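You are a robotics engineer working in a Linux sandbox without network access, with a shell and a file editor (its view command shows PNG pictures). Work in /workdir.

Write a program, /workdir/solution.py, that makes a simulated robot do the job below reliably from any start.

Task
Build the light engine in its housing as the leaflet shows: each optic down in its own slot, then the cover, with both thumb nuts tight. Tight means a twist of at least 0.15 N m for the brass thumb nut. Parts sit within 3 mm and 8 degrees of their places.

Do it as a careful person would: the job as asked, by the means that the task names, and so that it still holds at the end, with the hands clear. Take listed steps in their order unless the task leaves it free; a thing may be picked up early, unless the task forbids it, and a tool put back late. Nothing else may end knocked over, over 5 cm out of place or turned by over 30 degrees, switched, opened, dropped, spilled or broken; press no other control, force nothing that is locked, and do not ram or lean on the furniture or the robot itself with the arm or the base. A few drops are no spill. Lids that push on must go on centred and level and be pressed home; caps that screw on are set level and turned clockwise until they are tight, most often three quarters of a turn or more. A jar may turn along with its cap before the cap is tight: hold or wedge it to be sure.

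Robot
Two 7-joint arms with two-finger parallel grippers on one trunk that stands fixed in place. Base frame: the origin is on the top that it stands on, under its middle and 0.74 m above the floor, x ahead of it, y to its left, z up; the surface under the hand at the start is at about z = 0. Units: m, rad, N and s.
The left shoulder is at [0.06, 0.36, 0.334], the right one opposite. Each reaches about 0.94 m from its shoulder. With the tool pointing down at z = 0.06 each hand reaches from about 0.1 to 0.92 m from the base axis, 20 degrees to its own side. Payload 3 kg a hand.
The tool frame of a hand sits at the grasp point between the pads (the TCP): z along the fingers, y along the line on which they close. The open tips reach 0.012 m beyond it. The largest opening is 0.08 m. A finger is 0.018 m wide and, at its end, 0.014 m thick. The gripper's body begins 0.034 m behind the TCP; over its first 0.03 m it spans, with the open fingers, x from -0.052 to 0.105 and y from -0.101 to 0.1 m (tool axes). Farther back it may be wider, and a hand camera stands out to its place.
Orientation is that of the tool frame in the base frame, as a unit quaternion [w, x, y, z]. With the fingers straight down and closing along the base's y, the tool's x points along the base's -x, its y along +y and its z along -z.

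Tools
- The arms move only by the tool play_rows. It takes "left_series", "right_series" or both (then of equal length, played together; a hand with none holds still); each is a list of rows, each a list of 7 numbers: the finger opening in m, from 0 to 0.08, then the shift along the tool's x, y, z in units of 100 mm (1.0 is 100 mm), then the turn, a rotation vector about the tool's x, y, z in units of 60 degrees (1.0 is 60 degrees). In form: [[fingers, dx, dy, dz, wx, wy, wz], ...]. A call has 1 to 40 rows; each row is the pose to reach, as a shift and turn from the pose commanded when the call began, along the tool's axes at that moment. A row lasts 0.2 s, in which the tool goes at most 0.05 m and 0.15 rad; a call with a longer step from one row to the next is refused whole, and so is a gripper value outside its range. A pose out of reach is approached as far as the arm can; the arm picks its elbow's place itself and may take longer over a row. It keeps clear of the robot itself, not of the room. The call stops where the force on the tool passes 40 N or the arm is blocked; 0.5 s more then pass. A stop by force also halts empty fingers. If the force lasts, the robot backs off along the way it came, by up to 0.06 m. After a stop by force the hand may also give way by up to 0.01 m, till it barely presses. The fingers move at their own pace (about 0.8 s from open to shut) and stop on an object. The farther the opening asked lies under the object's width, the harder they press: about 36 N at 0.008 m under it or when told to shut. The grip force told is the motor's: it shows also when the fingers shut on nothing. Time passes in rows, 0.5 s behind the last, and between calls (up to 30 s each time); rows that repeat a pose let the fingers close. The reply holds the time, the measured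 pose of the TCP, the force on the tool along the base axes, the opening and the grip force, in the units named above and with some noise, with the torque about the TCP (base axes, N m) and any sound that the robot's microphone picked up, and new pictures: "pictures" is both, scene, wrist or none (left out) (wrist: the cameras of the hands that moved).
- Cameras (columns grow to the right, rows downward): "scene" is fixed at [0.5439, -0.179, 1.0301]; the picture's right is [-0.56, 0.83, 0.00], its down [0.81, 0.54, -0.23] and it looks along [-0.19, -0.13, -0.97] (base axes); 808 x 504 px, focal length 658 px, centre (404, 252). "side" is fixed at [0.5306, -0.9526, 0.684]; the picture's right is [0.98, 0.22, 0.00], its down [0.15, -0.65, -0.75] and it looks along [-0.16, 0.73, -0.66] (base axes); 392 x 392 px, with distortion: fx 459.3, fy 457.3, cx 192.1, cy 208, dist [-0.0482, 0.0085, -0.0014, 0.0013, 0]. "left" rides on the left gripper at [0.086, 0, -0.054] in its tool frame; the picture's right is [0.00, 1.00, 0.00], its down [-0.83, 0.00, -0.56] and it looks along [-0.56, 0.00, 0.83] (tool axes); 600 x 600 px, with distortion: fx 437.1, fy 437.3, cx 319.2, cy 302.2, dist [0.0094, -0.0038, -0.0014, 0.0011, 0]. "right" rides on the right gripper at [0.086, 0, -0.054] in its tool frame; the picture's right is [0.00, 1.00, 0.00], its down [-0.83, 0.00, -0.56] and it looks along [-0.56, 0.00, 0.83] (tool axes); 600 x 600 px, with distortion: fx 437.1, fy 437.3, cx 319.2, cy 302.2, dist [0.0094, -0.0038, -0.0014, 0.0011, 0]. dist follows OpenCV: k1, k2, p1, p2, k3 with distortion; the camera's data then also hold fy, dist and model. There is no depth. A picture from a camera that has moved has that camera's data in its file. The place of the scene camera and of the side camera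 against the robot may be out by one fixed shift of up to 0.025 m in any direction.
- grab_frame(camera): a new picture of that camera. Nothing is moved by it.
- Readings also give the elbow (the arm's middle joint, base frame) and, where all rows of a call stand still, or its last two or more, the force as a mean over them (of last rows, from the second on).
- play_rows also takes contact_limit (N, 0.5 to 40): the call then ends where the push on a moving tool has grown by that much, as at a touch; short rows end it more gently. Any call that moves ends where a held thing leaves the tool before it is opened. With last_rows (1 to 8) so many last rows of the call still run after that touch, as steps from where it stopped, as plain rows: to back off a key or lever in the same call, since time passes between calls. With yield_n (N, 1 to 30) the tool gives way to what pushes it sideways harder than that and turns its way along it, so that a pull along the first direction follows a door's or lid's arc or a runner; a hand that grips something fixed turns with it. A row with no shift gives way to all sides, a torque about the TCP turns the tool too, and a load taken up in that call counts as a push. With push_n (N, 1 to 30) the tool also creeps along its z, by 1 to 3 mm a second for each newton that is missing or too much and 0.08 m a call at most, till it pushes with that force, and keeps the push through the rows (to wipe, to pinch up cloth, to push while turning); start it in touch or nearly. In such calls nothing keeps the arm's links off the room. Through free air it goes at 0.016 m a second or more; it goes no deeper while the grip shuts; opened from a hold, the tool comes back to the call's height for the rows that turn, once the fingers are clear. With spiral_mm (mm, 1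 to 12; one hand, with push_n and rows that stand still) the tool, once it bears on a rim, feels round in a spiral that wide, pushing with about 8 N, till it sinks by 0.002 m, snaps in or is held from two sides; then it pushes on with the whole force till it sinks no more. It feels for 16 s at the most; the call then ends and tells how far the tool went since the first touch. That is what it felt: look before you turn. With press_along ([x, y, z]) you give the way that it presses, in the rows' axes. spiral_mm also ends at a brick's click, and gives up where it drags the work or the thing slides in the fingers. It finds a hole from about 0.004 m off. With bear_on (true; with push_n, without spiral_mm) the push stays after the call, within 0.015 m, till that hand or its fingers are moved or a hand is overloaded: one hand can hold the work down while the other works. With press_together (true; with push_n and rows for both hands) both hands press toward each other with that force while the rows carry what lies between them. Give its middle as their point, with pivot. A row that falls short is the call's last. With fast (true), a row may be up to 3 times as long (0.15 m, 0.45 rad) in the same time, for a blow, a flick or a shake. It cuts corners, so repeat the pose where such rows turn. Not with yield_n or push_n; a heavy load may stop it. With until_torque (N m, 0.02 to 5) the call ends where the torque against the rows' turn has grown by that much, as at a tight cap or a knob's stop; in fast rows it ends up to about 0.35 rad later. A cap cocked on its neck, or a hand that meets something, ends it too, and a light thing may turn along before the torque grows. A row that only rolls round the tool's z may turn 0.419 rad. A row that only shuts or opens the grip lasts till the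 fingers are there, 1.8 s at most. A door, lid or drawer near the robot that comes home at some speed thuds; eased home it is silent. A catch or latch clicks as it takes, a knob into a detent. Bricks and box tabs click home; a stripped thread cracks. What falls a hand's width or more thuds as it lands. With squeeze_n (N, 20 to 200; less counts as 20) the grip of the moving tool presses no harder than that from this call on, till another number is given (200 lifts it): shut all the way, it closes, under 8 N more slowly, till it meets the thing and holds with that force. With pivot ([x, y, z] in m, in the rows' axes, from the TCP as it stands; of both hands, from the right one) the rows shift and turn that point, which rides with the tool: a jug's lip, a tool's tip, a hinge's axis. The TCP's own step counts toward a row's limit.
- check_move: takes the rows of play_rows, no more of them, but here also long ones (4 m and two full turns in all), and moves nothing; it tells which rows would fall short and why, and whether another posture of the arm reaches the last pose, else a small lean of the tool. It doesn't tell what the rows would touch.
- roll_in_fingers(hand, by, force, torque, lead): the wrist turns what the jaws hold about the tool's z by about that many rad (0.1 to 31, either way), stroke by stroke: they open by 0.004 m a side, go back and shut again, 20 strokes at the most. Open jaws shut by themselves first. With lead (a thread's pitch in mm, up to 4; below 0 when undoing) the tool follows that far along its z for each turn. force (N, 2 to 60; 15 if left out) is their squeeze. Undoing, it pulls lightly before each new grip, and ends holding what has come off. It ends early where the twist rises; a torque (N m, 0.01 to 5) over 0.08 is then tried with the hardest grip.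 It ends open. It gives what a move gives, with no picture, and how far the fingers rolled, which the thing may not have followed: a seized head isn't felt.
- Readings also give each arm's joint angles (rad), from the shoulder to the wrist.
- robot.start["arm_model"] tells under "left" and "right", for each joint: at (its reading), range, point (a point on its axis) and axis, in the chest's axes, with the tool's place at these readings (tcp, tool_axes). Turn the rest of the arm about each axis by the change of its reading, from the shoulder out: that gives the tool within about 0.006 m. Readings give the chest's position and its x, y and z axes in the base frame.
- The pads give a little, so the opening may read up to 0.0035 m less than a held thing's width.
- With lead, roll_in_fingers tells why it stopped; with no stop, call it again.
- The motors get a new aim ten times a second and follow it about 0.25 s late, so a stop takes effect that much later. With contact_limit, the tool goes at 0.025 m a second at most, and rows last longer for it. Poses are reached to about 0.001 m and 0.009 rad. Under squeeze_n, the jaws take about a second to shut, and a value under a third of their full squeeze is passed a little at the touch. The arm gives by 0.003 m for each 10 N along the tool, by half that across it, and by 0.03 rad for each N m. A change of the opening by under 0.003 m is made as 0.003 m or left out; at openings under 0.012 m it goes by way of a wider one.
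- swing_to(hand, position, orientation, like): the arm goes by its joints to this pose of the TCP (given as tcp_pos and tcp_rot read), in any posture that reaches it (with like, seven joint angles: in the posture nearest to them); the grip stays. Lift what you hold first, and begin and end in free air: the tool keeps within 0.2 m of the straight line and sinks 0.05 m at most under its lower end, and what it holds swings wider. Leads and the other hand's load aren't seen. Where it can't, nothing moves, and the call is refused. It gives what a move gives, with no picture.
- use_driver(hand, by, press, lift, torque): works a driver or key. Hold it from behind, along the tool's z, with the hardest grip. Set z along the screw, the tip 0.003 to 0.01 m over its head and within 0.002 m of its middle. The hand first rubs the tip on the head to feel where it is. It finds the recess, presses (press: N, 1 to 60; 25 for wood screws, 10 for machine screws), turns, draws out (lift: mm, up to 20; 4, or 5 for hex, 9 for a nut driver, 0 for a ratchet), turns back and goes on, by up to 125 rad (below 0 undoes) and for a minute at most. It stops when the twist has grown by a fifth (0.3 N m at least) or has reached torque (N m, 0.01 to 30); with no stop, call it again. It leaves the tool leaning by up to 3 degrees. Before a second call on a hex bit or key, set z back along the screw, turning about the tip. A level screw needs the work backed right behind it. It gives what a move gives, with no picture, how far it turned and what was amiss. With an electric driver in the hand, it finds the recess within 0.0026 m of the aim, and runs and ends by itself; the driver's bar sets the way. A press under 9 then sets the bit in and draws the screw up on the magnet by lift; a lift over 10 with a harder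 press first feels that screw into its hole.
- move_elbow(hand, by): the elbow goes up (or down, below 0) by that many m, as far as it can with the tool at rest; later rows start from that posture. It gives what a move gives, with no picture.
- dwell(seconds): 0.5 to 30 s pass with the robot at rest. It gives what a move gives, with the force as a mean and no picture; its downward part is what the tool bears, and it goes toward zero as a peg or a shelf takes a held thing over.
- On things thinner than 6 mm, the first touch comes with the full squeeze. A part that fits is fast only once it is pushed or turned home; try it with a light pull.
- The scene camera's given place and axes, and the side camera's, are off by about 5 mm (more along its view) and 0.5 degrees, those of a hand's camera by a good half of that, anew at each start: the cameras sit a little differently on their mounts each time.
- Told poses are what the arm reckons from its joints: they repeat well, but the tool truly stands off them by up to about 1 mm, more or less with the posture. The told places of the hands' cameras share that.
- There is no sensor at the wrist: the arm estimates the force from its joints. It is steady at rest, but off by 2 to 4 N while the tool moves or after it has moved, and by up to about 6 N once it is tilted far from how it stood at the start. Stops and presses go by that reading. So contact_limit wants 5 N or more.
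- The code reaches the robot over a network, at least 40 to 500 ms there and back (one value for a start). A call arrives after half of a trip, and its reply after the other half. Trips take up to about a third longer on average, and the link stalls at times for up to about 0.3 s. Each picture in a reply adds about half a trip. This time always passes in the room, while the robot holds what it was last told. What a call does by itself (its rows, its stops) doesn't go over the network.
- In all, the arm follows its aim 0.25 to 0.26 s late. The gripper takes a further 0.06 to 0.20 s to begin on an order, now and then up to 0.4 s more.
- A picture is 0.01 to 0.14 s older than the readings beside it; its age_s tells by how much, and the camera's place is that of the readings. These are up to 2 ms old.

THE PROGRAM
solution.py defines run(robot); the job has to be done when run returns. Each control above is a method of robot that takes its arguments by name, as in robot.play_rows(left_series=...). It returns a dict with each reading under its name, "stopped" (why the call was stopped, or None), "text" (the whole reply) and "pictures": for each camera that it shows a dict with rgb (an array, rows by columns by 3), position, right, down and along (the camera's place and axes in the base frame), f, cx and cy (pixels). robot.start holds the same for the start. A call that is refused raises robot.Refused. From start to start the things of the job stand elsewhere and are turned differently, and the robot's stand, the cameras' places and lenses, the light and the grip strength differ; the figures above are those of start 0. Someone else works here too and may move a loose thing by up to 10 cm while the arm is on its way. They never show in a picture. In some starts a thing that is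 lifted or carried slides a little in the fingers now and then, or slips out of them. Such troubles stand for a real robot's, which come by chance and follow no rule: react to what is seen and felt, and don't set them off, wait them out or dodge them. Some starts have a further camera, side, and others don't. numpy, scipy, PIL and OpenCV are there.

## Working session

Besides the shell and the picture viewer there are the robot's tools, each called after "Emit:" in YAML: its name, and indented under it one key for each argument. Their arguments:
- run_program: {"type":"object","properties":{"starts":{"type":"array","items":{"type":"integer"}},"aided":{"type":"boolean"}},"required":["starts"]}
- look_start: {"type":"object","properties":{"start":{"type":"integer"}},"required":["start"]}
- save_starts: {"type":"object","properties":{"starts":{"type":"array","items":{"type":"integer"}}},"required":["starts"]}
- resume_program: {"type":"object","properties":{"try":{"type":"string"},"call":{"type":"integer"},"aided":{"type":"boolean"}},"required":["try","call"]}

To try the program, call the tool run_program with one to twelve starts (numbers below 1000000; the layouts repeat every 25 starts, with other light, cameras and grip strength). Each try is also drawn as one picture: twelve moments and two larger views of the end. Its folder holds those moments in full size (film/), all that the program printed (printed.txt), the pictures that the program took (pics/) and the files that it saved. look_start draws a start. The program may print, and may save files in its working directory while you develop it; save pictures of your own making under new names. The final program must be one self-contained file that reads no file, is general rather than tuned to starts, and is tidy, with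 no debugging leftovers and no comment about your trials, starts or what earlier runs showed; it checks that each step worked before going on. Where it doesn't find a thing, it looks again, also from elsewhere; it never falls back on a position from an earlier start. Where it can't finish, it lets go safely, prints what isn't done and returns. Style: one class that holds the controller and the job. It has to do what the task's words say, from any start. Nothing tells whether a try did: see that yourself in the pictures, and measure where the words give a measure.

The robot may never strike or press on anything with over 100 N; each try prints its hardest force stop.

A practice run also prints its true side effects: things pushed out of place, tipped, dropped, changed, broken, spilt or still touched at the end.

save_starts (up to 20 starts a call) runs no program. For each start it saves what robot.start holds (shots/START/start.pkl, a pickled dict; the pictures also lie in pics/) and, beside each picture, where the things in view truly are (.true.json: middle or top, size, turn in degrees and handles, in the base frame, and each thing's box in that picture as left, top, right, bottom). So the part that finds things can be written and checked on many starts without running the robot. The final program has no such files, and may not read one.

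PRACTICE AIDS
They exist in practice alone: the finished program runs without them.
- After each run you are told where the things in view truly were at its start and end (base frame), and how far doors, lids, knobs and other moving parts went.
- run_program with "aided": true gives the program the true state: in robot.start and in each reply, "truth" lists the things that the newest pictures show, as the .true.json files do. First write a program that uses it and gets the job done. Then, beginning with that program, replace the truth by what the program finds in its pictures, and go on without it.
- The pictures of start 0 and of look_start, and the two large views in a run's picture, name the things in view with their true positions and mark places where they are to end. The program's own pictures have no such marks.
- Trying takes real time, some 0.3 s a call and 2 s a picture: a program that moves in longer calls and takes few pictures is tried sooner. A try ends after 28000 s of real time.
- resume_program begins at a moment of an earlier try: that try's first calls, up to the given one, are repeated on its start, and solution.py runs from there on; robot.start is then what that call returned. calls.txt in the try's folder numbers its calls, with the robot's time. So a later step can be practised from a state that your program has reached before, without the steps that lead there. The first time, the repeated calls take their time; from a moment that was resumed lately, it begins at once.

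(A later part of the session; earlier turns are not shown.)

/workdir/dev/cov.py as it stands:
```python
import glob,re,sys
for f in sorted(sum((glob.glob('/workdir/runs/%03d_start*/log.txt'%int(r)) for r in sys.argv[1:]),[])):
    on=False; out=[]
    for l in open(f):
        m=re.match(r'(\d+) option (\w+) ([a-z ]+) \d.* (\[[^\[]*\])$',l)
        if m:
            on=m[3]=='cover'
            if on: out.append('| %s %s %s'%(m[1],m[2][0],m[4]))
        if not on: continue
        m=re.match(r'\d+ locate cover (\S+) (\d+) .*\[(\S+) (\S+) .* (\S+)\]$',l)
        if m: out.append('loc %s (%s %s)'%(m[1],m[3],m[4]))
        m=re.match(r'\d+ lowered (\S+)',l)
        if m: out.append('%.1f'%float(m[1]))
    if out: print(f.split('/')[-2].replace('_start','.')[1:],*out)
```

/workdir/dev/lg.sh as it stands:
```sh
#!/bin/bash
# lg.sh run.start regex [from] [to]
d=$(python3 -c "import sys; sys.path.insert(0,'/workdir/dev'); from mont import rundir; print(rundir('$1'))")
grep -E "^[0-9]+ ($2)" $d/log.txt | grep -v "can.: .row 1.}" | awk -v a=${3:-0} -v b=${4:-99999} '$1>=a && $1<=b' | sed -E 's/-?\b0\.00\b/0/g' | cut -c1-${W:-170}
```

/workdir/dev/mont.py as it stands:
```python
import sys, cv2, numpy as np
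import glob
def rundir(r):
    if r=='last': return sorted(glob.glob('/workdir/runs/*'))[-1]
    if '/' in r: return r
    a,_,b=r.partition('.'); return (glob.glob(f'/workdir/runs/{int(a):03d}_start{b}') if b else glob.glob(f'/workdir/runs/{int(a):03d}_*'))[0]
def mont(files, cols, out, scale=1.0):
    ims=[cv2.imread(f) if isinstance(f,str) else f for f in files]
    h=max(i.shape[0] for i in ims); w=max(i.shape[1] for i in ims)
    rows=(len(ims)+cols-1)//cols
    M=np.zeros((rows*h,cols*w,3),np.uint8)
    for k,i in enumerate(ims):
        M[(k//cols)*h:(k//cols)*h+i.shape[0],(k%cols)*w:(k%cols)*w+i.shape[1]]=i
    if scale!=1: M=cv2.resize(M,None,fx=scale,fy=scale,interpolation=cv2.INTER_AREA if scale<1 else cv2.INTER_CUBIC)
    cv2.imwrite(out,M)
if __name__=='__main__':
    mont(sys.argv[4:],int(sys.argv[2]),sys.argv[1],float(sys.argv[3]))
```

```bash
cd /workdir; mkdir -p keep/v6 && cp src/*.py keep/v6/; for s in 105 111 114 78 79 81 83 84 85 87 90 91; do echo "== $s"; W=150 bash dev/lg.sh 54.$s "SETBACK|passed its limit|leant|extra|END|REFUSED|CRASH|jam|clearing|gauged|blocked" | uniq -f1 -c | cut -c6-150; done; python3 dev/cov.py 54
```

```text
== 105
 1 255 SETBACK the mirror does not go into its place
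 1 681 gauged 0.99 370 2 [-0.68 -0.14 0 | 0 0 -0.10]
 1 890 END sim 1923.20 cpu 276.71 wall 284.37
== 111
 1 428 SETBACK the objective is not where it was
 1 592 gauged 0.99 387 2 [0.78 -0.25 0 | 0 0 -0.06]
 1 833 END sim 2187.10 cpu 289.89 wall 301.82
== 114
 1 601 gauged 0.98 292 2 [1.47 0.60 0 | 0 0 -0.20]
 1 815 END sim 1825.60 cpu 140.03 wall 284.88
== 78
 1 562 gauged 0.94 191 1 [0.22 -0.08 0 | 0 0 -0.08]
 1 821 END sim 1986.10 cpu 182.76 wall 278.07
== 79
 1 551 gauged 1.00 296 2 [-0.27 -0.04 0 | 0 0 -0.08]
 1 772 END sim 1600.50 cpu 91.80 wall 364.56
== 81
 1 449 gauged 0.99 383 2 [0.58 0.19 0 | 0 0 0.04]
 1 765 END sim 1647.50 cpu 68.71 wall 347.40
== 83
 1 311 SETBACK the relay lens slipped out of the fingers
 1 342 SETBACK the pink splitter slipped out of the fingers
 1 539 SETBACK the objective is not where it was
 1 682 gauged 1.00 330 2 [0.13 -0.18 0 | 0 0 -0.06]
 1 897 SETBACK the nut is not where it was
 1 928 extra {'heard': 'thud'}
 1 930 SETBACK the nut slipped out of the fingers
 9 948 SETBACK no hand can get at the nut
 1 1094 END sim 2568.60 cpu 1701.83 wall 297.08
== 84
 1 602 gauged 0.99 332 2 [-0.90 0.02 0 | 0 0 -0.01]
 1 751 END sim 1511.90 cpu 115.94 wall 288.69
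== 85
 1 64 SETBACK the prism is not where it was
 1 560 gauged 0.97 150 1 [0.90 -0.12 0 | 0 0 0.01]
 1 749 END sim 2029.70 cpu 178.10 wall 209.53
== 87
 1 563 gauged 1.00 139 1 [-0.20 -0.62 0 | 0 0 -0.04]
 1 740 END sim 1769.30 cpu 57.59 wall 301.23
== 90
 1 401 SETBACK the lens array slipped out of the fingers
 1 655 gauged 0.99 332 2 [0.37 0.35 0 | 0 0 0.12]
 1 824 END sim 1981.10 cpu 209.96 wall 287.62
== 91
 3 297 SETBACK the lens array slipped out of the fingers
 1 699 gauged 0.94 383 2 [-0.16 0.08 0 | 0 0 -0.02]
 1 897 SETBACK the nut slipped out of the fingers
 1 987 END sim 2424.50 cpu 569.98 wall 285.98
54.105 | 673 r [45, 339, 71, 46, 0, 0] loc 0.94 (0.03 0.64) 0.4
54.111 | 584 r [44, 340, 71, 46, 0, 0] loc 0.98 (-0.91 0.63) 0.6
54.114 | 591 r [36, 343, 71, 54, 0, 0] loc 0.82 (-2.23 -1.37) 0.6
54.78 | 557 r [28, 354, 71, 62, 0, 0] loc 0.92 (-0.18 0.68) 0.4
54.79 | 543 r [28, 354, 71, 62, 0, 0] loc 0.97 (-0.29 -0.15) 0.0
54.81 | 441 r [28, 354, 72, 62, 0, 0] loc 0.94 (0.79 0.58) 0.2
54.83 | 674 r [28, 355, 71, 62, 0, 0] loc 0.95 (1.26 0.50) 0.2
54.84 | 589 l [-61, 635, 70, 60, 0, 0] loc 0.91 (1.68 0.85) 0.8
54.85 | 555 r [28, 354, 73, 62, 14, 4] loc 0.93 (-0.90 0.13) 0.4
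54.87 | 555 l [-60, 661, 73, 60, -4, 15] loc 0.95 (0.05 -0.81) -0.4
54.90 | 639 l [-61, 623, 71, 61, 0, 0] loc 0.92 (-0.35 1.49) 0.7
54.91 | 691 r [28, 354, 71, 62, 0, 0] loc 0.95 (-0.01 0.10) -0.0
```

```bash
cd /workdir && ls && ls runs 2>/dev/null | tail -20; wc -l src/*.py; cat dev/lg.sh; cat dev/dry6.py | head -50
```

```text
build.py
dev
keep
pics
runs
shots
solution.py
src
start0
view
050_start88
050_start89
050_start93
050_start95
050_start96
051_start80
052_start80
053_start89
054_start105
054_start111
054_start114
054_start78
054_start79
054_start81
054_start83
054_start84
054_start85
054_start87
054_start90
054_start91
   189 src/a_geom.py
   242 src/b_shapes.py
   411 src/c_vision.py
   256 src/d_arm.py
   372 src/e_ctrl.py
   553 src/f_job.py
  2023 total
#!/bin/bash
# lg.sh run.start regex [from] [to]
d=$(python3 -c "import sys; sys.path.insert(0,'/workdir/dev'); from mont import rundir; print(rundir('$1'))")
grep -E "^[0-9]+ ($2)" $d/log.txt | grep -v "can.: .row 1.}" | awk -v a=${3:-0} -v b=${4:-99999} '$1>=a && $1<=b' | sed -E 's/-?\b0\.00\b/0/g' | cut -c1-${W:-170}
# snapshot with arms: from dry6 import *; b=load('37.14',358)
import sys; sys.path.insert(0,'/workdir/dev')
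from dry import *
from mont import rundir
def load(run,call):
    S=pickle.loads(pickle.load(open(rundir(run)+'/snap.pkl','rb'))[call]); b=make(int(run.split('.')[1])%25)
    for t,o in zip(b.things,S['things']):
        t.pose,t.holder,t.guesses=o.pose,o.holder,o.guesses
        if o.holder is not None: t.holder=t.home
        if o.place is not None: t.place=next(p for n,p in STEPS if np.allclose(p,o.place))
    for a,o in zip(b.arms,S['arms']): vars(a).update(vars(o))
    b.main=b.arms[S['main'].side=='right']; b.active=b.arms[S['active'].side=='right']
    return b
def snaps(run): return list(pickle.load(open(rundir(run)+'/snap.pkl','rb')))
```

```bash
cd /workdir && cat src/f_job.py
```

```text
    # -------- finding what is lost

    @staticmethod
    def lose(part, *guesses):
        """Strikes a part off the map; the guesses are poses to try first, the likeliest in front."""
        part.guesses, part.pose, part.holder, part.place = list(guesses), None, None, None

    def look_round(self, target, range_, twists):
        """Takes up to three pictures of a point from different sides."""
        wishes = [(range_, 10, twist) for twist in twists]
        wishes += [(range_ + 60, CAMERA_TILT, 0), (range_ + 130, 10, -60), (range_ + 130, 10, 60)]
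        arms, views = sorted(self.arms, key=lambda arm: arm is not self.active), []
        for arm, wish in product(arms, wishes):
            poses = [pose for pose in self.view_poses(arm, target, *wish)
                     if all(distance(pose @ HAND_CAMERA, view.frame) > 50 for view in views)]
            if poses and len(views) < 2:
                self.calibrate(arm)
            if arm.calibrated:
                views += filter(None, [self.look_from(arm, poses)])
            if len(views) == 3:
                break
        return views

    def sight_rack(self, views):
        found = fit(views, self.form_of(self.rack), self.rack.pose, (2, 2, .5, 0, 0, 1),
                    self.clutter(self.rack, *self.riders(self.rack)))
        log("rack", found.support, found.count, found.pose)  #DEV
        if found.count > 150:
            self.put(self.rack, found.pose if found.support > .55 else None)

    def unexplained(self, views, form):
        """The views, for seeking a shape, without what the map accounts for."""
        hollow = [self.housing, self.rack, *(part for part in self.parts if part.name == "cover")]
        unlike = [part for part in self.parts if not same_hue(part.form.tint, form.tint)]
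        boxes = self.clutter(), self.clutter(*hollow), self.clutter(*hollow, *unlike)
        return [masked(view, form, *boxes) for view in views]

    def examine(self, part, centre):
        """Seeks a part, lying any way, round a spot; a find has to hold in three more pictures."""
        form, range_ = part.form, 200 + .6 * np.ptp(part.form.points)
        views = self.look_round(centre, range_, (-100, 0, 100))
        if views and self.rack.pose is not None:
            self.sight_rack(views)
        views, covered = self.unexplained(views, form), joined([self.clutter(), self.body(*self.arms)])
        guesses = [pose for pose in part.guesses if norm((pose[:3, 3] - centre)[:2]) < 200]
        found = settle(views, form, guesses, covered)
        if views and (self.failures or found.share < .75):
            found = settle(views, form, guesses + any_poses(views, form, centre, covered), covered)
            log("candidate", part.name, len(views), found.share, found.proof, found.pose)  #DEV
            if found.share > .45:
                closer = self.look_round(carry(found.pose, form.middle), range_ - 40, (130, 40, -50))
                views += self.unexplained(closer, form)
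                found = settle(views, form, [found.pose], covered)
        log("examined", part.name, len(views), found.share, found.proof, found.pose)  #DEV
        if convincing(form, found) and found.proof > 15:
            level_barrel = part.name == "objective" and abs(found.pose[2, 2]) > .9
            self.put_found(part, right_way_up(views, form, found.pose) if level_barrel else found.pose)

    def put_found(self, part, pose):
        """Enters a part into the map: in its holder or a slot if it sits there, else as it lies."""
        if part.name in PLATES and "panel" not in part.name and part.guesses:
            pose = top_foremost(part.form, pose, part.guesses[0])
        if not part.form.period:
            pose = pose @ turn("z", np.degrees(np.arctan2(-pose[2, 0], pose[2, 1])))
        flat = flat_poses(part.form, pose, self.clutter(part))
        part.pose = next((rest for rest in flat if sits_at(part, pose, rest, 1.7)), pose)
        has_holder = part.home is not None and self.rack.pose is not None
        if has_holder and sits_at(part, pose, self.rack.pose @ part.home):
            part.pose, part.holder = self.rack.pose @ part.home, part.home
        for name, place in self.undone():
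            if name == part.name != "nut" and sits_at(part, pose, self.housing.pose @ place):
                part.pose, part.place = self.housing.pose @ place, place
        part.exact = True

    def find(self, thing):
        """Seeks a thing where it was last, then from high up, then spot by spot from close by."""
        last = thing.guesses[0] if thing.guesses else self.housing.pose
        x, y, _ = carry(inv(self.housing.pose) @ last, thing.form.middle)
        steps = sorted(product(range(-1000, 1001, 200), repeat=2), key=norm)
        spots = [carry(self.housing.pose, (x + dx, y + dy, 15)) for dx, dy in steps
                 if thing is not self.rack and (dx == dy == 0 or -680 < x + dx < 520 and -260 < y + dy < 340)]
        if spots and thing.guesses:
            self.examine(thing, spots[0])
        sighted = None
        if thing.pose is None:
            self.search(last[:3, 3])
            if thing.pose is not None and thing.guesses:
                sighted = thing.pose
                spots.insert(0, carry(sighted, thing.form.middle))
                self.lose(thing, *thing.guesses, sighted)
        for spot in spots:
            if thing.pose is None:
                self.examine(thing, spot)
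        if thing.pose is None:
            if sighted is None:
                raise LookupError(f"the {thing.name} is not to be found")
            self.put(thing, sighted)

    # -------- planning

    def takes(self, part, pose, grips, leeway=0.0, ignored=()):
        """Those grips with which an arm can get at a part in a pose; leeway cuts the margins."""
        for arm in self.arms:
            gap_at, twist = self.room(arm, part, *self.arms, *ignored), polar(arm, arm.pose)[3]
            bother = 10 * (arm is not self.active) + 30 * (not arm.calibrated)
            for grip in grips:
                tool = pose @ grip.pose
                cost = bother + grip.cost + effort(arm, tool, grip.width, gap_at, leeway)
                if cost < np.inf:
                    cost += sum(4 + 10 * (angle(tool, failed.tool) < 10)
                                for failed in self.failures if failed.arm is arm)
                    yield Record(cost=cost + .01 * abs(polar(arm, tool)[3] - twist), arm=arm, part=part,
                                 grip=grip, tool=tool, gap_at=gap_at, margin=1.2 if leeway else 6)

    def within(self, take):
        """Tells whether a take differs from all those that proved to be beyond reach."""
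        return all(angle(other.tool, take.tool) + distance(other.tool, take.tool) >= 1.6 * take.margin
                   for other in self.beyond if other.arm is take.arm and other.margin == take.margin)

    def options(self, takes, goals):
        """The takes, each with the two goals at which it can leave the part most easily."""
        fitting = (take for take in filter(self.within, takes)
                   if goals and above_table(goals[0] @ take.grip.pose, take.grip.width + 6))
        for take in islice(fitting, 150):
            arm, grip = take.arm, take.grip
            # A nut is best set on with the wrist in the middle of its range, ready to roll.
            wrist, weight = (0, .1) if take.part.name == "nut" else (polar(arm, take.tool)[3:], .03)
            costs = [take.cost + effort(arm, goal @ grip.pose, grip.width, take.gap_at)
                     + weight * norm(polar(arm, goal @ grip.pose)[3:] - wrist) for goal in goals]
            for index in np.argsort(costs)[:2]:
                if costs[index] < np.inf:
                    yield Record(**{**vars(take), "cost": costs[index], "goal": goals[index]})

    def plan(self, takes, goals):
        """The easiest option that has free ways to the part and on to its goal, with reach to spare."""
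        tried = []
        for plan in filter(self.within, sorted(self.options(takes, goals), key=lambda option: option.cost)):
            arm, part, grip, take, put = plan.arm, plan.part, plan.grip, plan.tool, plan.goal @ plan.grip.pose
            if len(tried) == 20 or any(angle(other.tool, take) + angle(other.goal, plan.goal) < 10
                                       for other in tried if other.arm is arm):
                continue
            self.take_over(arm)
            gap_at = self.room(arm, part)
            ready, clear = take @ shift(z=-STAND_OFF), put @ shift(z=-STAND_OFF)
            lifted, hover = shift(z=LIFT) @ take, shift(z=LIFT) @ put
            legs = [self.way_to(arm, ready), between(ready, take), *around(take, plan.margin),
                    between(take, lifted)]
            if not self.in_reach(arm, *legs):
                self.beyond.append(plan)
                continue
            tried.append(plan)
            legs += [route(arm, lifted, hover, lambda pose: gap_at(pose, grip.width, part, inv(grip.pose))),
                     between(hover, put), *around(put, 6), between(put, clear)]
            if self.in_reach(arm, *legs):
                log("option", arm.side, part.name, plan.cost, ps(grip.pose), grip.width, polar(arm, take).round().astype(int).tolist(), polar(arm, put).round().astype(int).tolist())  #DEV
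                plan.way = legs[0]
                plan.spare = 24 if min(gap_at(take, grip.width + wider) for wider in (6, 24)) > 6 else 6
                plan.spare = plan.spare if above_table(take, grip.width + plan.spare) else 6
                return plan
        return None

    def free_spots(self, part, rest):
        """Places on the bench, handy for an arm, each with the part's poses that fit there."""
        others = joined([self.clutter(part), self.body(*self.arms), self.bounds()])
        spots = carry(self.housing.pose, list(product(range(-420, 301, 30), range(-180, 241, 30), [0])))
        ranked = []
        for x, y, _ in spots:
            awkward = abs(norm((x, y) - self.main.shoulder[:2]) - 470) + 2 * max(280 - norm((x, y)), 0)
            free = clearance((shift(x, y, 110)[None], np.array([[5, 5, 110]])), others, 70)
            ranked.append((.1 * norm((x, y) - self.housing.pose[:2, 3]) + .2 * awkward - free, x, y))
        chosen = [part.pose[:2, 3]]
        for _, *spot in sorted(ranked):
            if all(norm(np.subtract(spot, other)) > 70 for other in chosen) and len(chosen) < 10:
                poses = [level(*spot, 0, yaw) @ rest for yaw in range(0, 360, 30)]
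                poses = [pose for pose in poses if clearance(boxes_of(part.form, pose), others) > 15]
                if poses:
                    chosen.append(spot)
                    yield poses

    def shifts(self, part, grips, aims, leeway=0.0):
        """Plans that move a part to a free spot; each aim is a way to lie and a test for the pose."""
        takes = sorted(self.takes(part, part.pose, grips, leeway), key=lambda take: take.cost)
        log("takes", part.name, leeway, len(takes))  #DEV
        for rest, serves in aims if takes else ():
            for end in tipped(part.form, rest):
                if any(above_table(end @ take.grip.pose, take.grip.width + 6) for take in takes):
                    for poses in self.free_spots(part, rest):
                        yield self.plan(takes, [pose @ inv(rest) @ end for pose in poses if serves(pose)])

    def aims(self, part, goals):
        """How to leave a part on the bench: fit to be built in, fit to be stood up, or just in the open."""
        upright, *lying = rests_of(part.form)
        yield upright, lambda pose: any(self.options(self.takes(part, pose, firm_grips(part.name)), goals))
        if slant(part.pose) > 30:
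            ends = tipped(part.form, upright)
            for rest in lying:
                grips = [grip for grip in loose_grips(part.form, rest)
                         if any(above_table(end @ grip.pose, grip.width + 6) for end in ends)]
                yield rest, lambda pose: any(self.takes(part, pose, grips))
            yield from ((rest, np.any) for rest in lying)

    def clearing(self, part, pose, grips):
        """Plans that take away what keeps the hands from a part in a pose, the easiest remedy first."""
        fixed = [other for other in self.parts if other.place is not None and other.name in ("cover", "nut")]
        others = [other for other in without(self.parts, [part, *fixed]) if other.pose is not None]
        boxes = [boxes_of(other.form, other.pose) for other in others]
        bother = np.array([30 if other.place is None else 60 for other in others])
        costs = np.full(len(others), np.inf)
        for take in filter(self.within, self.takes(part, pose, grips, ignored=others)):
            hands = (boxes_of(hand_shape(take.grip.width + wider), take.tool @ shift(z=-back))
                     for wider, back in ((0, 0), (6, 0), (6, 20)))
            swept = joined([*hands, boxes_of(part.form, shift(z=8) @ pose)])
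            hinders = np.array([clearance(swept, box, 2) < 1 for box in boxes])
            costs[hinders] = np.minimum(costs[hinders], take.cost + bother @ hinders)
        for index in np.argsort(costs)[:np.sum(costs < np.inf)]:
            other = others[index]
            log("clearing", other.name, costs[index])  #DEV
            yield from self.shifts(other, loose_grips(other.form, other.pose),
                                   [(rest, np.any) for rest in rests_of(other.form)])

    def detours(self, part, goals):
        """Plans that bring a part nearer to being built in, the most direct and gentle ones first."""
        if not any(self.takes(part, goals[0], firm_grips(part.name))):
            yield from self.clearing(part, goals[0], firm_grips(part.name))
        grips, as_it_lies = loose_grips(part.form, part.pose), [(grounded(part.form, part.pose), np.any)]
        yield from self.shifts(part, grips, self.aims(part, goals))
        yield from self.shifts(part, grips, as_it_lies, .5)
        yield from self.clearing(part, part.pose, grips)
        grips += rough_grips(part.form, part.pose) if part.form.period else []
        yield from self.shifts(part, grips, as_it_lies)
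        yield from self.clearing(part, part.pose, grips)
        yield from self.shifts(part, grips, as_it_lies, 2.5)

    def plan_step(self, part, place):
        """Plans to build a part in, or else a move on the bench that leads up to that."""
        goals, self.beyond = likes_of(part, self.housing.pose @ place), []
        plan = slant(part.pose) < 2 and self.plan(self.takes(part, part.pose, firm_grips(part.name)), goals)
        if plan:
            return plan, True
        for plan in filter(None, self.detours(part, goals)):
            return plan, False
        self.lose(part, part.pose)
        raise RuntimeError(f"no hand can get at the {part.name}")

    # -------- handling

    def gauge(self, plan):
        """Measures the cover from close above its holes, as they show too aslant from over its handle."""
< truncated lines 249-263 >
...lf.sight_rack([view])
        if part.pose is not None:
            aside, about = (.4, .7) if part.exact else (3, 3)
            slack = (aside, aside, 0, 0, 0, about if part.form.period else 0)
            found = fit([view], part.form, part.pose, slack, self.clutter(part))
            log("locate", part.name, found.support, found.count, found.pose, inv(part.pose) @ found.pose)  #DEV
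            if found.support > (.35 if part.exact else .5):
                part.pose = found.pose
            elif found.count > 25 or not part.exact:
                self.lose(part, expected)
        if part.pose is None or distance(part.pose, expected) > 6:
            raise RuntimeError(f"the {part.name} is not where it was")
        if gauged: log("gauged", gauged.support, gauged.count, len(gauged.matches), inv(part.pose) @ gauged.pose)  #DEV
        if gauged and gauged.support > .5 and distance(gauged.pose, part.pose) < 5:
            part.pose = gauged.pose

    def take(self, plan):
        arm, part, grip = plan.arm, plan.part, plan.grip
        tool = part.pose @ grip.pose
        self.set_gap(arm, grip.width + plan.spare)
        self.glide(arm, tool @ shift(z=-26))
        there = self.glide(arm, tool, 3, contact_limit=TOUCH) or distance(arm.pose, tool) < 2.5
        shut = there and self.close_gently(arm, grip.width)
        log("gripped", arm.opening, arm.force, inv(tool) @ arm.pose)  #DEV
        if not (shut and grip.least - 3 < arm.opening < grip.width + 1.5):
            self.let_go(arm, grip.width + plan.spare)
            self.lose(part, part.pose)
            raise RuntimeError(f"the fingers did not close on the {part.name}")
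        off = step_of(inv(arm.pose) @ tool) * (1, 0, 1, 0, 1, 0)
        arm.load, arm.held, arm.width = part, nudge(off) @ inv(grip.pose), min(arm.opening, grip.least)
        part.holder, part.exact = None, False

    def bring(self, plan):
        """Lifts the part that has been taken and carries it over its goal."""
        arm, name = plan.arm, plan.part.name
        if not self.glide(arm, shift(z=LIFT) @ arm.pose, 5, contact_limit=2 * TOUCH) and arm.touched:
            raise RuntimeError(f"the {name} does not come free")
        if not any(self.travel(arm, shift(z=LIFT) @ plan.goal @ plan.grip.pose) for _ in range(2)):
            raise RuntimeError(f"the arm was stopped while it carried the {name}")

    def let_go(self, arm, gap):
        arm.load = arm.held = None
        self.set_gap(arm, gap)
        self.glide(arm, arm.pose @ shift(z=-STAND_OFF), 12)

    def lower(self, arm, goal, rim):
        """Lets the load down on its goal until it touches; gives the height that is left."""
        tool = goal @ inv(arm.held)
        for _ in range(3):
            poses = between(arm.pose, shift(z=arm.pose[2, 3] - tool[2, 3]) @ tool, 2)
            for height, pace in ((rim + 2, 2.5), (rim - 3, 1.2), (3, 2.5), (-1, .9)):
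                if -1 <= height < poses[-1][2, 3] - tool[2, 3]:
                    poses += between(poses[-1], shift(z=height) @ tool, pace)
            self.play(arm, poses, contact_limit=TOUCH)
            *aside, height = (arm.pose - tool)[:3, 3]
            log("lowered", height, inv(tool) @ arm.pose, arm.force, arm.joints[:4])  #DEV
            if norm(aside) < 2.5 and (arm.touched or height < 5):
                return height
            self.glide(arm, shift(z=5) @ arm.pose, 6)
        raise RuntimeError(f"the arm does not get the {arm.load.name} to its place")

    def wiggle(self, arm, radius):
        """Presses the load down lightly while moving it in small circles."""
        rock = radius * 21 / max(21, arm.load.form.points[:, 0].max())
        centre = shift(*arm.pose[:3, 3])
        rows = np.arange(12)
        ring = zip(radius * np.cos(1.05 * rows), radius * np.sin(1.05 * rows), rock * np.sin(.6 * rows))
        poses = [centre @ level(x, y, 0, yaw) @ inv(centre) @ arm.pose for x, y, yaw in ring]
        self.play(arm, poses + [arm.pose], push_n=6, press_along=(-arm.pose[2, :3]).tolist())

    def feel_rim(self, arm, goal, depth):
        """Sets the load on the rim beside its place; that tells how far it has slid in the fingers."""
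        self.glide(arm, shift(z=LIFT) @ goal @ inv(arm.held), 6)
        height = self.lower(arm, goal @ shift(y=3.2), depth)
        self.glide(arm, shift(z=5) @ arm.pose, 6)
        return height

    def sight_place(self, arm, goal):
        """Corrects a goal in the housing by how the housing shows from just above it."""
        covered = joined([self.clutter(self.housing), boxes_of(arm.load.form, arm.pose @ arm.held)])
        found = fit([self.look(arm)], HOUSING, arm.housing, (.8, .8, .5, 0, 0, .15), covered)
        log("housing", found.support, found.count, inv(goal) @ found.pose @ inv(self.housing.pose) @ goal)  #DEV
        return (found.pose if found.support > .6 else arm.housing) @ inv(self.housing.pose) @ goal

    def insert(self, arm, goal):
        """Lowers the load into its place, feeling round where it meets the rim."""
        name, depth = arm.load.name, KINDS[arm.load.name].depth
        rim = height = self.lower(arm, goal, depth)
        for radius in (1, 1.2, 0, 1, 1.7, 2.4, None):
            if height < min(2.5, depth / 2) or rim - height > max(depth - 4.5, depth / 2):
                return
            if radius is None:
                raise RuntimeError(f"the {name} does not go into its place")
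            if radius:
                self.wiggle(arm, radius)
            else:
                rim = self.feel_rim(arm, goal, depth)
            height = self.lower(arm, goal, depth)

    def rewind(self, arm, nut_pose):
        """Centres the open fingers on a nut and turns them back to where a stroke begins."""
        centred = level(*carry(nut_pose, (0, 0, NUT_PINCH)), yaw_of(arm.pose @ DOWN)) @ DOWN
        spin = wrist_turn(arm, arm.wrist_middle) - np.degrees(STROKE / 2)
        back = [centred @ turn("z", share * spin) for share in np.linspace(0, 1, int(abs(spin) / 8) + 2)]
        self.play(arm, between(arm.pose, centred, 3) + back, contact_limit=2 * TOUCH)
        self.raise_elbow(arm)

    def roll(self, arm, seat, height, strokes):
        """Turns a nut clockwise; gives how far it should have sunk, and whether it withstood the torque."""
        due = 0
        for stroke in strokes:
            reply = self.note(self.robot.roll_in_fingers(
                hand=arm.side, by=stroke, lead=THREAD_PITCH, force=20, torque=TORQUE))
            arm.gap, due = arm.opening, due + THREAD_PITCH * reply["fingers rolled"] / (2 * np.pi)
            self.rewind(arm, seat @ shift(z=max(height - due, 0)))
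            log("stroke", reply[f"{arm.side}_joint angles"], arm.joints)  #DEV
            if reply["stopped"]:
                return due, "rose to the torque" in reply["stopped"]
        return due, False

    def tighten(self, arm, seat):
        """Runs a nut down its stud until, on the cover, it has twice withstood the fingers.

        Either the twist rises to the torque, or the firm fingers roll on and the nut sinks no more.
        The strokes are short, since a wrist near the end of its range makes the elbow swing.
        """
        nut, height, stands = arm.load, THREAD_HEIGHT, 0
        nut.pose, arm.load, arm.held = seat, None, None
        for strokes in ([1.0], *[[STROKE] * 7] * 7):
            due, withstood = self.roll(arm, seat, height, strokes)
            found = fit([self.look(arm)], nut.form, seat @ shift(z=height), (1, 1, 2, 0, 0, 0), joined([]))
            before, height = height, found.pose[2, 3] - seat[2, 3]
            log("nut", found.support, found.count, inv(seat) @ found.pose, inv(seat) @ arm.pose, arm.joints)  #DEV
            if found.support < .5:
                raise RuntimeError("the nut is not on its stud")
            stands += height < 3 and (withstood or due > 1 and before - height < due / 3)
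            if stands == 2:
                return
        raise RuntimeError("the nut does not get tight")

    def set_down(self, arm, goal):
        """Lets the load down on the bench; a touch that comes early has to come again."""
        if self.lower(arm, goal, 0) > 2:
            self.lower(arm, goal, 0)

    def set_aside(self, plan):
        """Gets rid of a load gently: on a free spot of the bench, or else right where it is."""
        arm, part = plan.arm, plan.part
        self.glide(arm, shift(z=LIFT) @ arm.pose, 5, contact_limit=2 * TOUCH)
        rest = max(rests_of(part.form), key=lambda pose: pose[2, :3] @ (arm.pose @ arm.held)[2, :3])
        for poses in () if arm.touched else self.free_spots(part, rest):
            for option in self.options([plan], poses):
                if self.travel(arm, shift(z=LIFT) @ option.goal @ plan.grip.pose):
                    self.set_down(arm, option.goal)
                    return
        self.glide(arm, shift(z=-arm.pose[2, 3]) @ arm.pose, 2.5, contact_limit=TOUCH)

    def check_seat(self, views, part):
        """Looks whether a part sits in its place; if that is in doubt, it counts as lost."""
        sway = min(3, 200 / np.ptp(part.form.points))
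        found = fit(views, part.form, part.pose, (1.5, 1.5, 3, sway, sway, sway), self.clutter(part))
        log("seat", part.name, len(views), found.support, found.share, found.count, inv(part.pose) @ found.pose)  #DEV
        if not (convincing(part.form, found) and sits_at(part, found.pose, part.pose)):
            self.lose(part, part.pose)

    def build_in(self, arm, goal):
        seat = self.sight_place(arm, goal)
        if arm.load.name == "nut":
            self.insert(arm, seat @ shift(z=THREAD_HEIGHT))
            self.tighten(arm, seat)
        else:
            self.insert(arm, seat)

    def move(self, plan, leave):
        """Takes a part, carries it to the plan's goal and leaves it there; the hand ends empty."""
        arm, part = plan.arm, plan.part
        self.approach(plan)
        origin = part.pose
        try:
            self.take(plan)
            if part.name != "nut" or distance(origin, plan.goal) > THREAD_HEIGHT + 1:
                self.bring(plan)
            leave(arm, plan.goal)
        except (RuntimeError, self.robot.Refused):
            if part.pose is not None:
                with suppress(RuntimeError, self.robot.Refused):
                    if arm.load:
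                        self.set_aside(plan)
                below = sunk(part.form, arm.pose @ inv(plan.grip.pose), self.clutter(part))
                self.lose(part, below, origin, plan.goal)
                self.let_go(arm, max(arm.gap, plan.grip.width + 6))
            raise
        part.pose = plan.goal
        self.let_go(arm, max(arm.gap, plan.grip.width + 6))

    # -------- the job

    def advance(self, part, place):
        """Builds a part in, or brings it a step nearer to that; gives the part that was moved."""
        self.unwind(self.active)
        plan, final = self.plan_step(part, place)
        arm = plan.arm
        if not arm.calibrated:
            self.calibrate(arm)
            return None
        self.failures.append(plan)
        self.move(plan, self.build_in if final else self.set_down)
        self.failures.pop()
        if not final:
            self.lose(plan.part, laid(plan.part.form, plan.goal))
            return plan.part
        part.place = place
        if part.name != "nut":
            twist, views = polar(arm, arm.pose)[3], [self.look(arm)]
            middle, range_ = carry(part.pose, part.form.middle), 140 + .7 * np.ptp(part.form.points)
            views += filter(None, [self.look_at(arm, middle, range_, 10, twist - np.copysign(70, twist))])
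            self.check_seat(views, part)
        return part

    def undone(self, count=len(STEPS)):
        """Those of the first steps whose places are empty."""
        return [step for step in STEPS[:count] if all(part.place is not step[1] for part in self.parts)]

    def do_step(self, index):
        """Works at a step till it is done, or till an earlier one that gave way to it can be made good."""
        name, place = STEPS[index]
        log("STEP", name)  #DEV
        self.failures, troubles = [], [f"the {name} was moved too often"]
        for _ in range(ATTEMPTS):
            try:
                snap(self)  #DEV
                spare = [part for part in self.parts if part.name == name and part.place is None]
                spare.sort(key=lambda part: (part.holder is not None, part.pose is None))
                for thing in self.missing():
                    wanted = thing.guesses or thing is self.rack or spare and thing is spare[0]
                    if wanted and thing.pose is None:
                        self.find(thing)
                if any(part.place is place for part in self.parts):
                    return
                if spare[0].pose is not None and spare[0].place is None:
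                    if self.advance(spare[0], place) is spare[0] and self.undone(index):
                        return
            except (RuntimeError, self.robot.Refused) as setback:
                log("SETBACK", setback)  #DEV
                troubles.append(str(setback))
                if troubles.count(troubles[-1]) > ATTEMPTS / 3:
                    break
        raise RuntimeError(troubles[-1])

    def work_through(self, count):
        """Does the first steps in their order, again where a part had to be taken out."""
        for _ in range(2 * count):
            if not self.undone(count):
                return
            self.do_step(min(index for index in range(count) if self.undone(index + 1)))
        raise RuntimeError("the parts keep getting in each other's way")

    def inspect(self):
        """Looks over all the optics once more."""
        views = self.look_round(carry(self.housing.pose, (-60, 30, 30)), 330, (-100, 0, 100))
        for part in self.parts:
            if views and part.place is not None:
                self.check_seat(views, part)

    def survey(self):
        self.find_housing()
        self.find_leaflet()
        self.calibrate(self.main)
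        self.housing.pose = self.main.housing
        self.search(carry(self.housing.pose, (-60, 190, 0)))
        for t in self.things:  #DEV
            if t.holder is None: log("MAP", t.name, t.pose)  #DEV

    def build(self):
        try:
            self.survey()
            self.work_through(OPTICS)
            self.inspect()
            self.work_through(len(STEPS))
        except (RuntimeError, LookupError, self.robot.Refused) as trouble:
            log("GAVEUP", _tb.format_exc())  #DEV
            print(f"Stopped: {trouble}. Not done: {', '.join(name for name, _ in self.undone())}.")
        else:
            print("All optics sit in their slots, the cover is on and both thumb nuts are tight.")
        with suppress(self.robot.Refused):
            if self.active:
                self.park(self.active)


def run(robot):
    LightEngineBuilder(robot).build()
```

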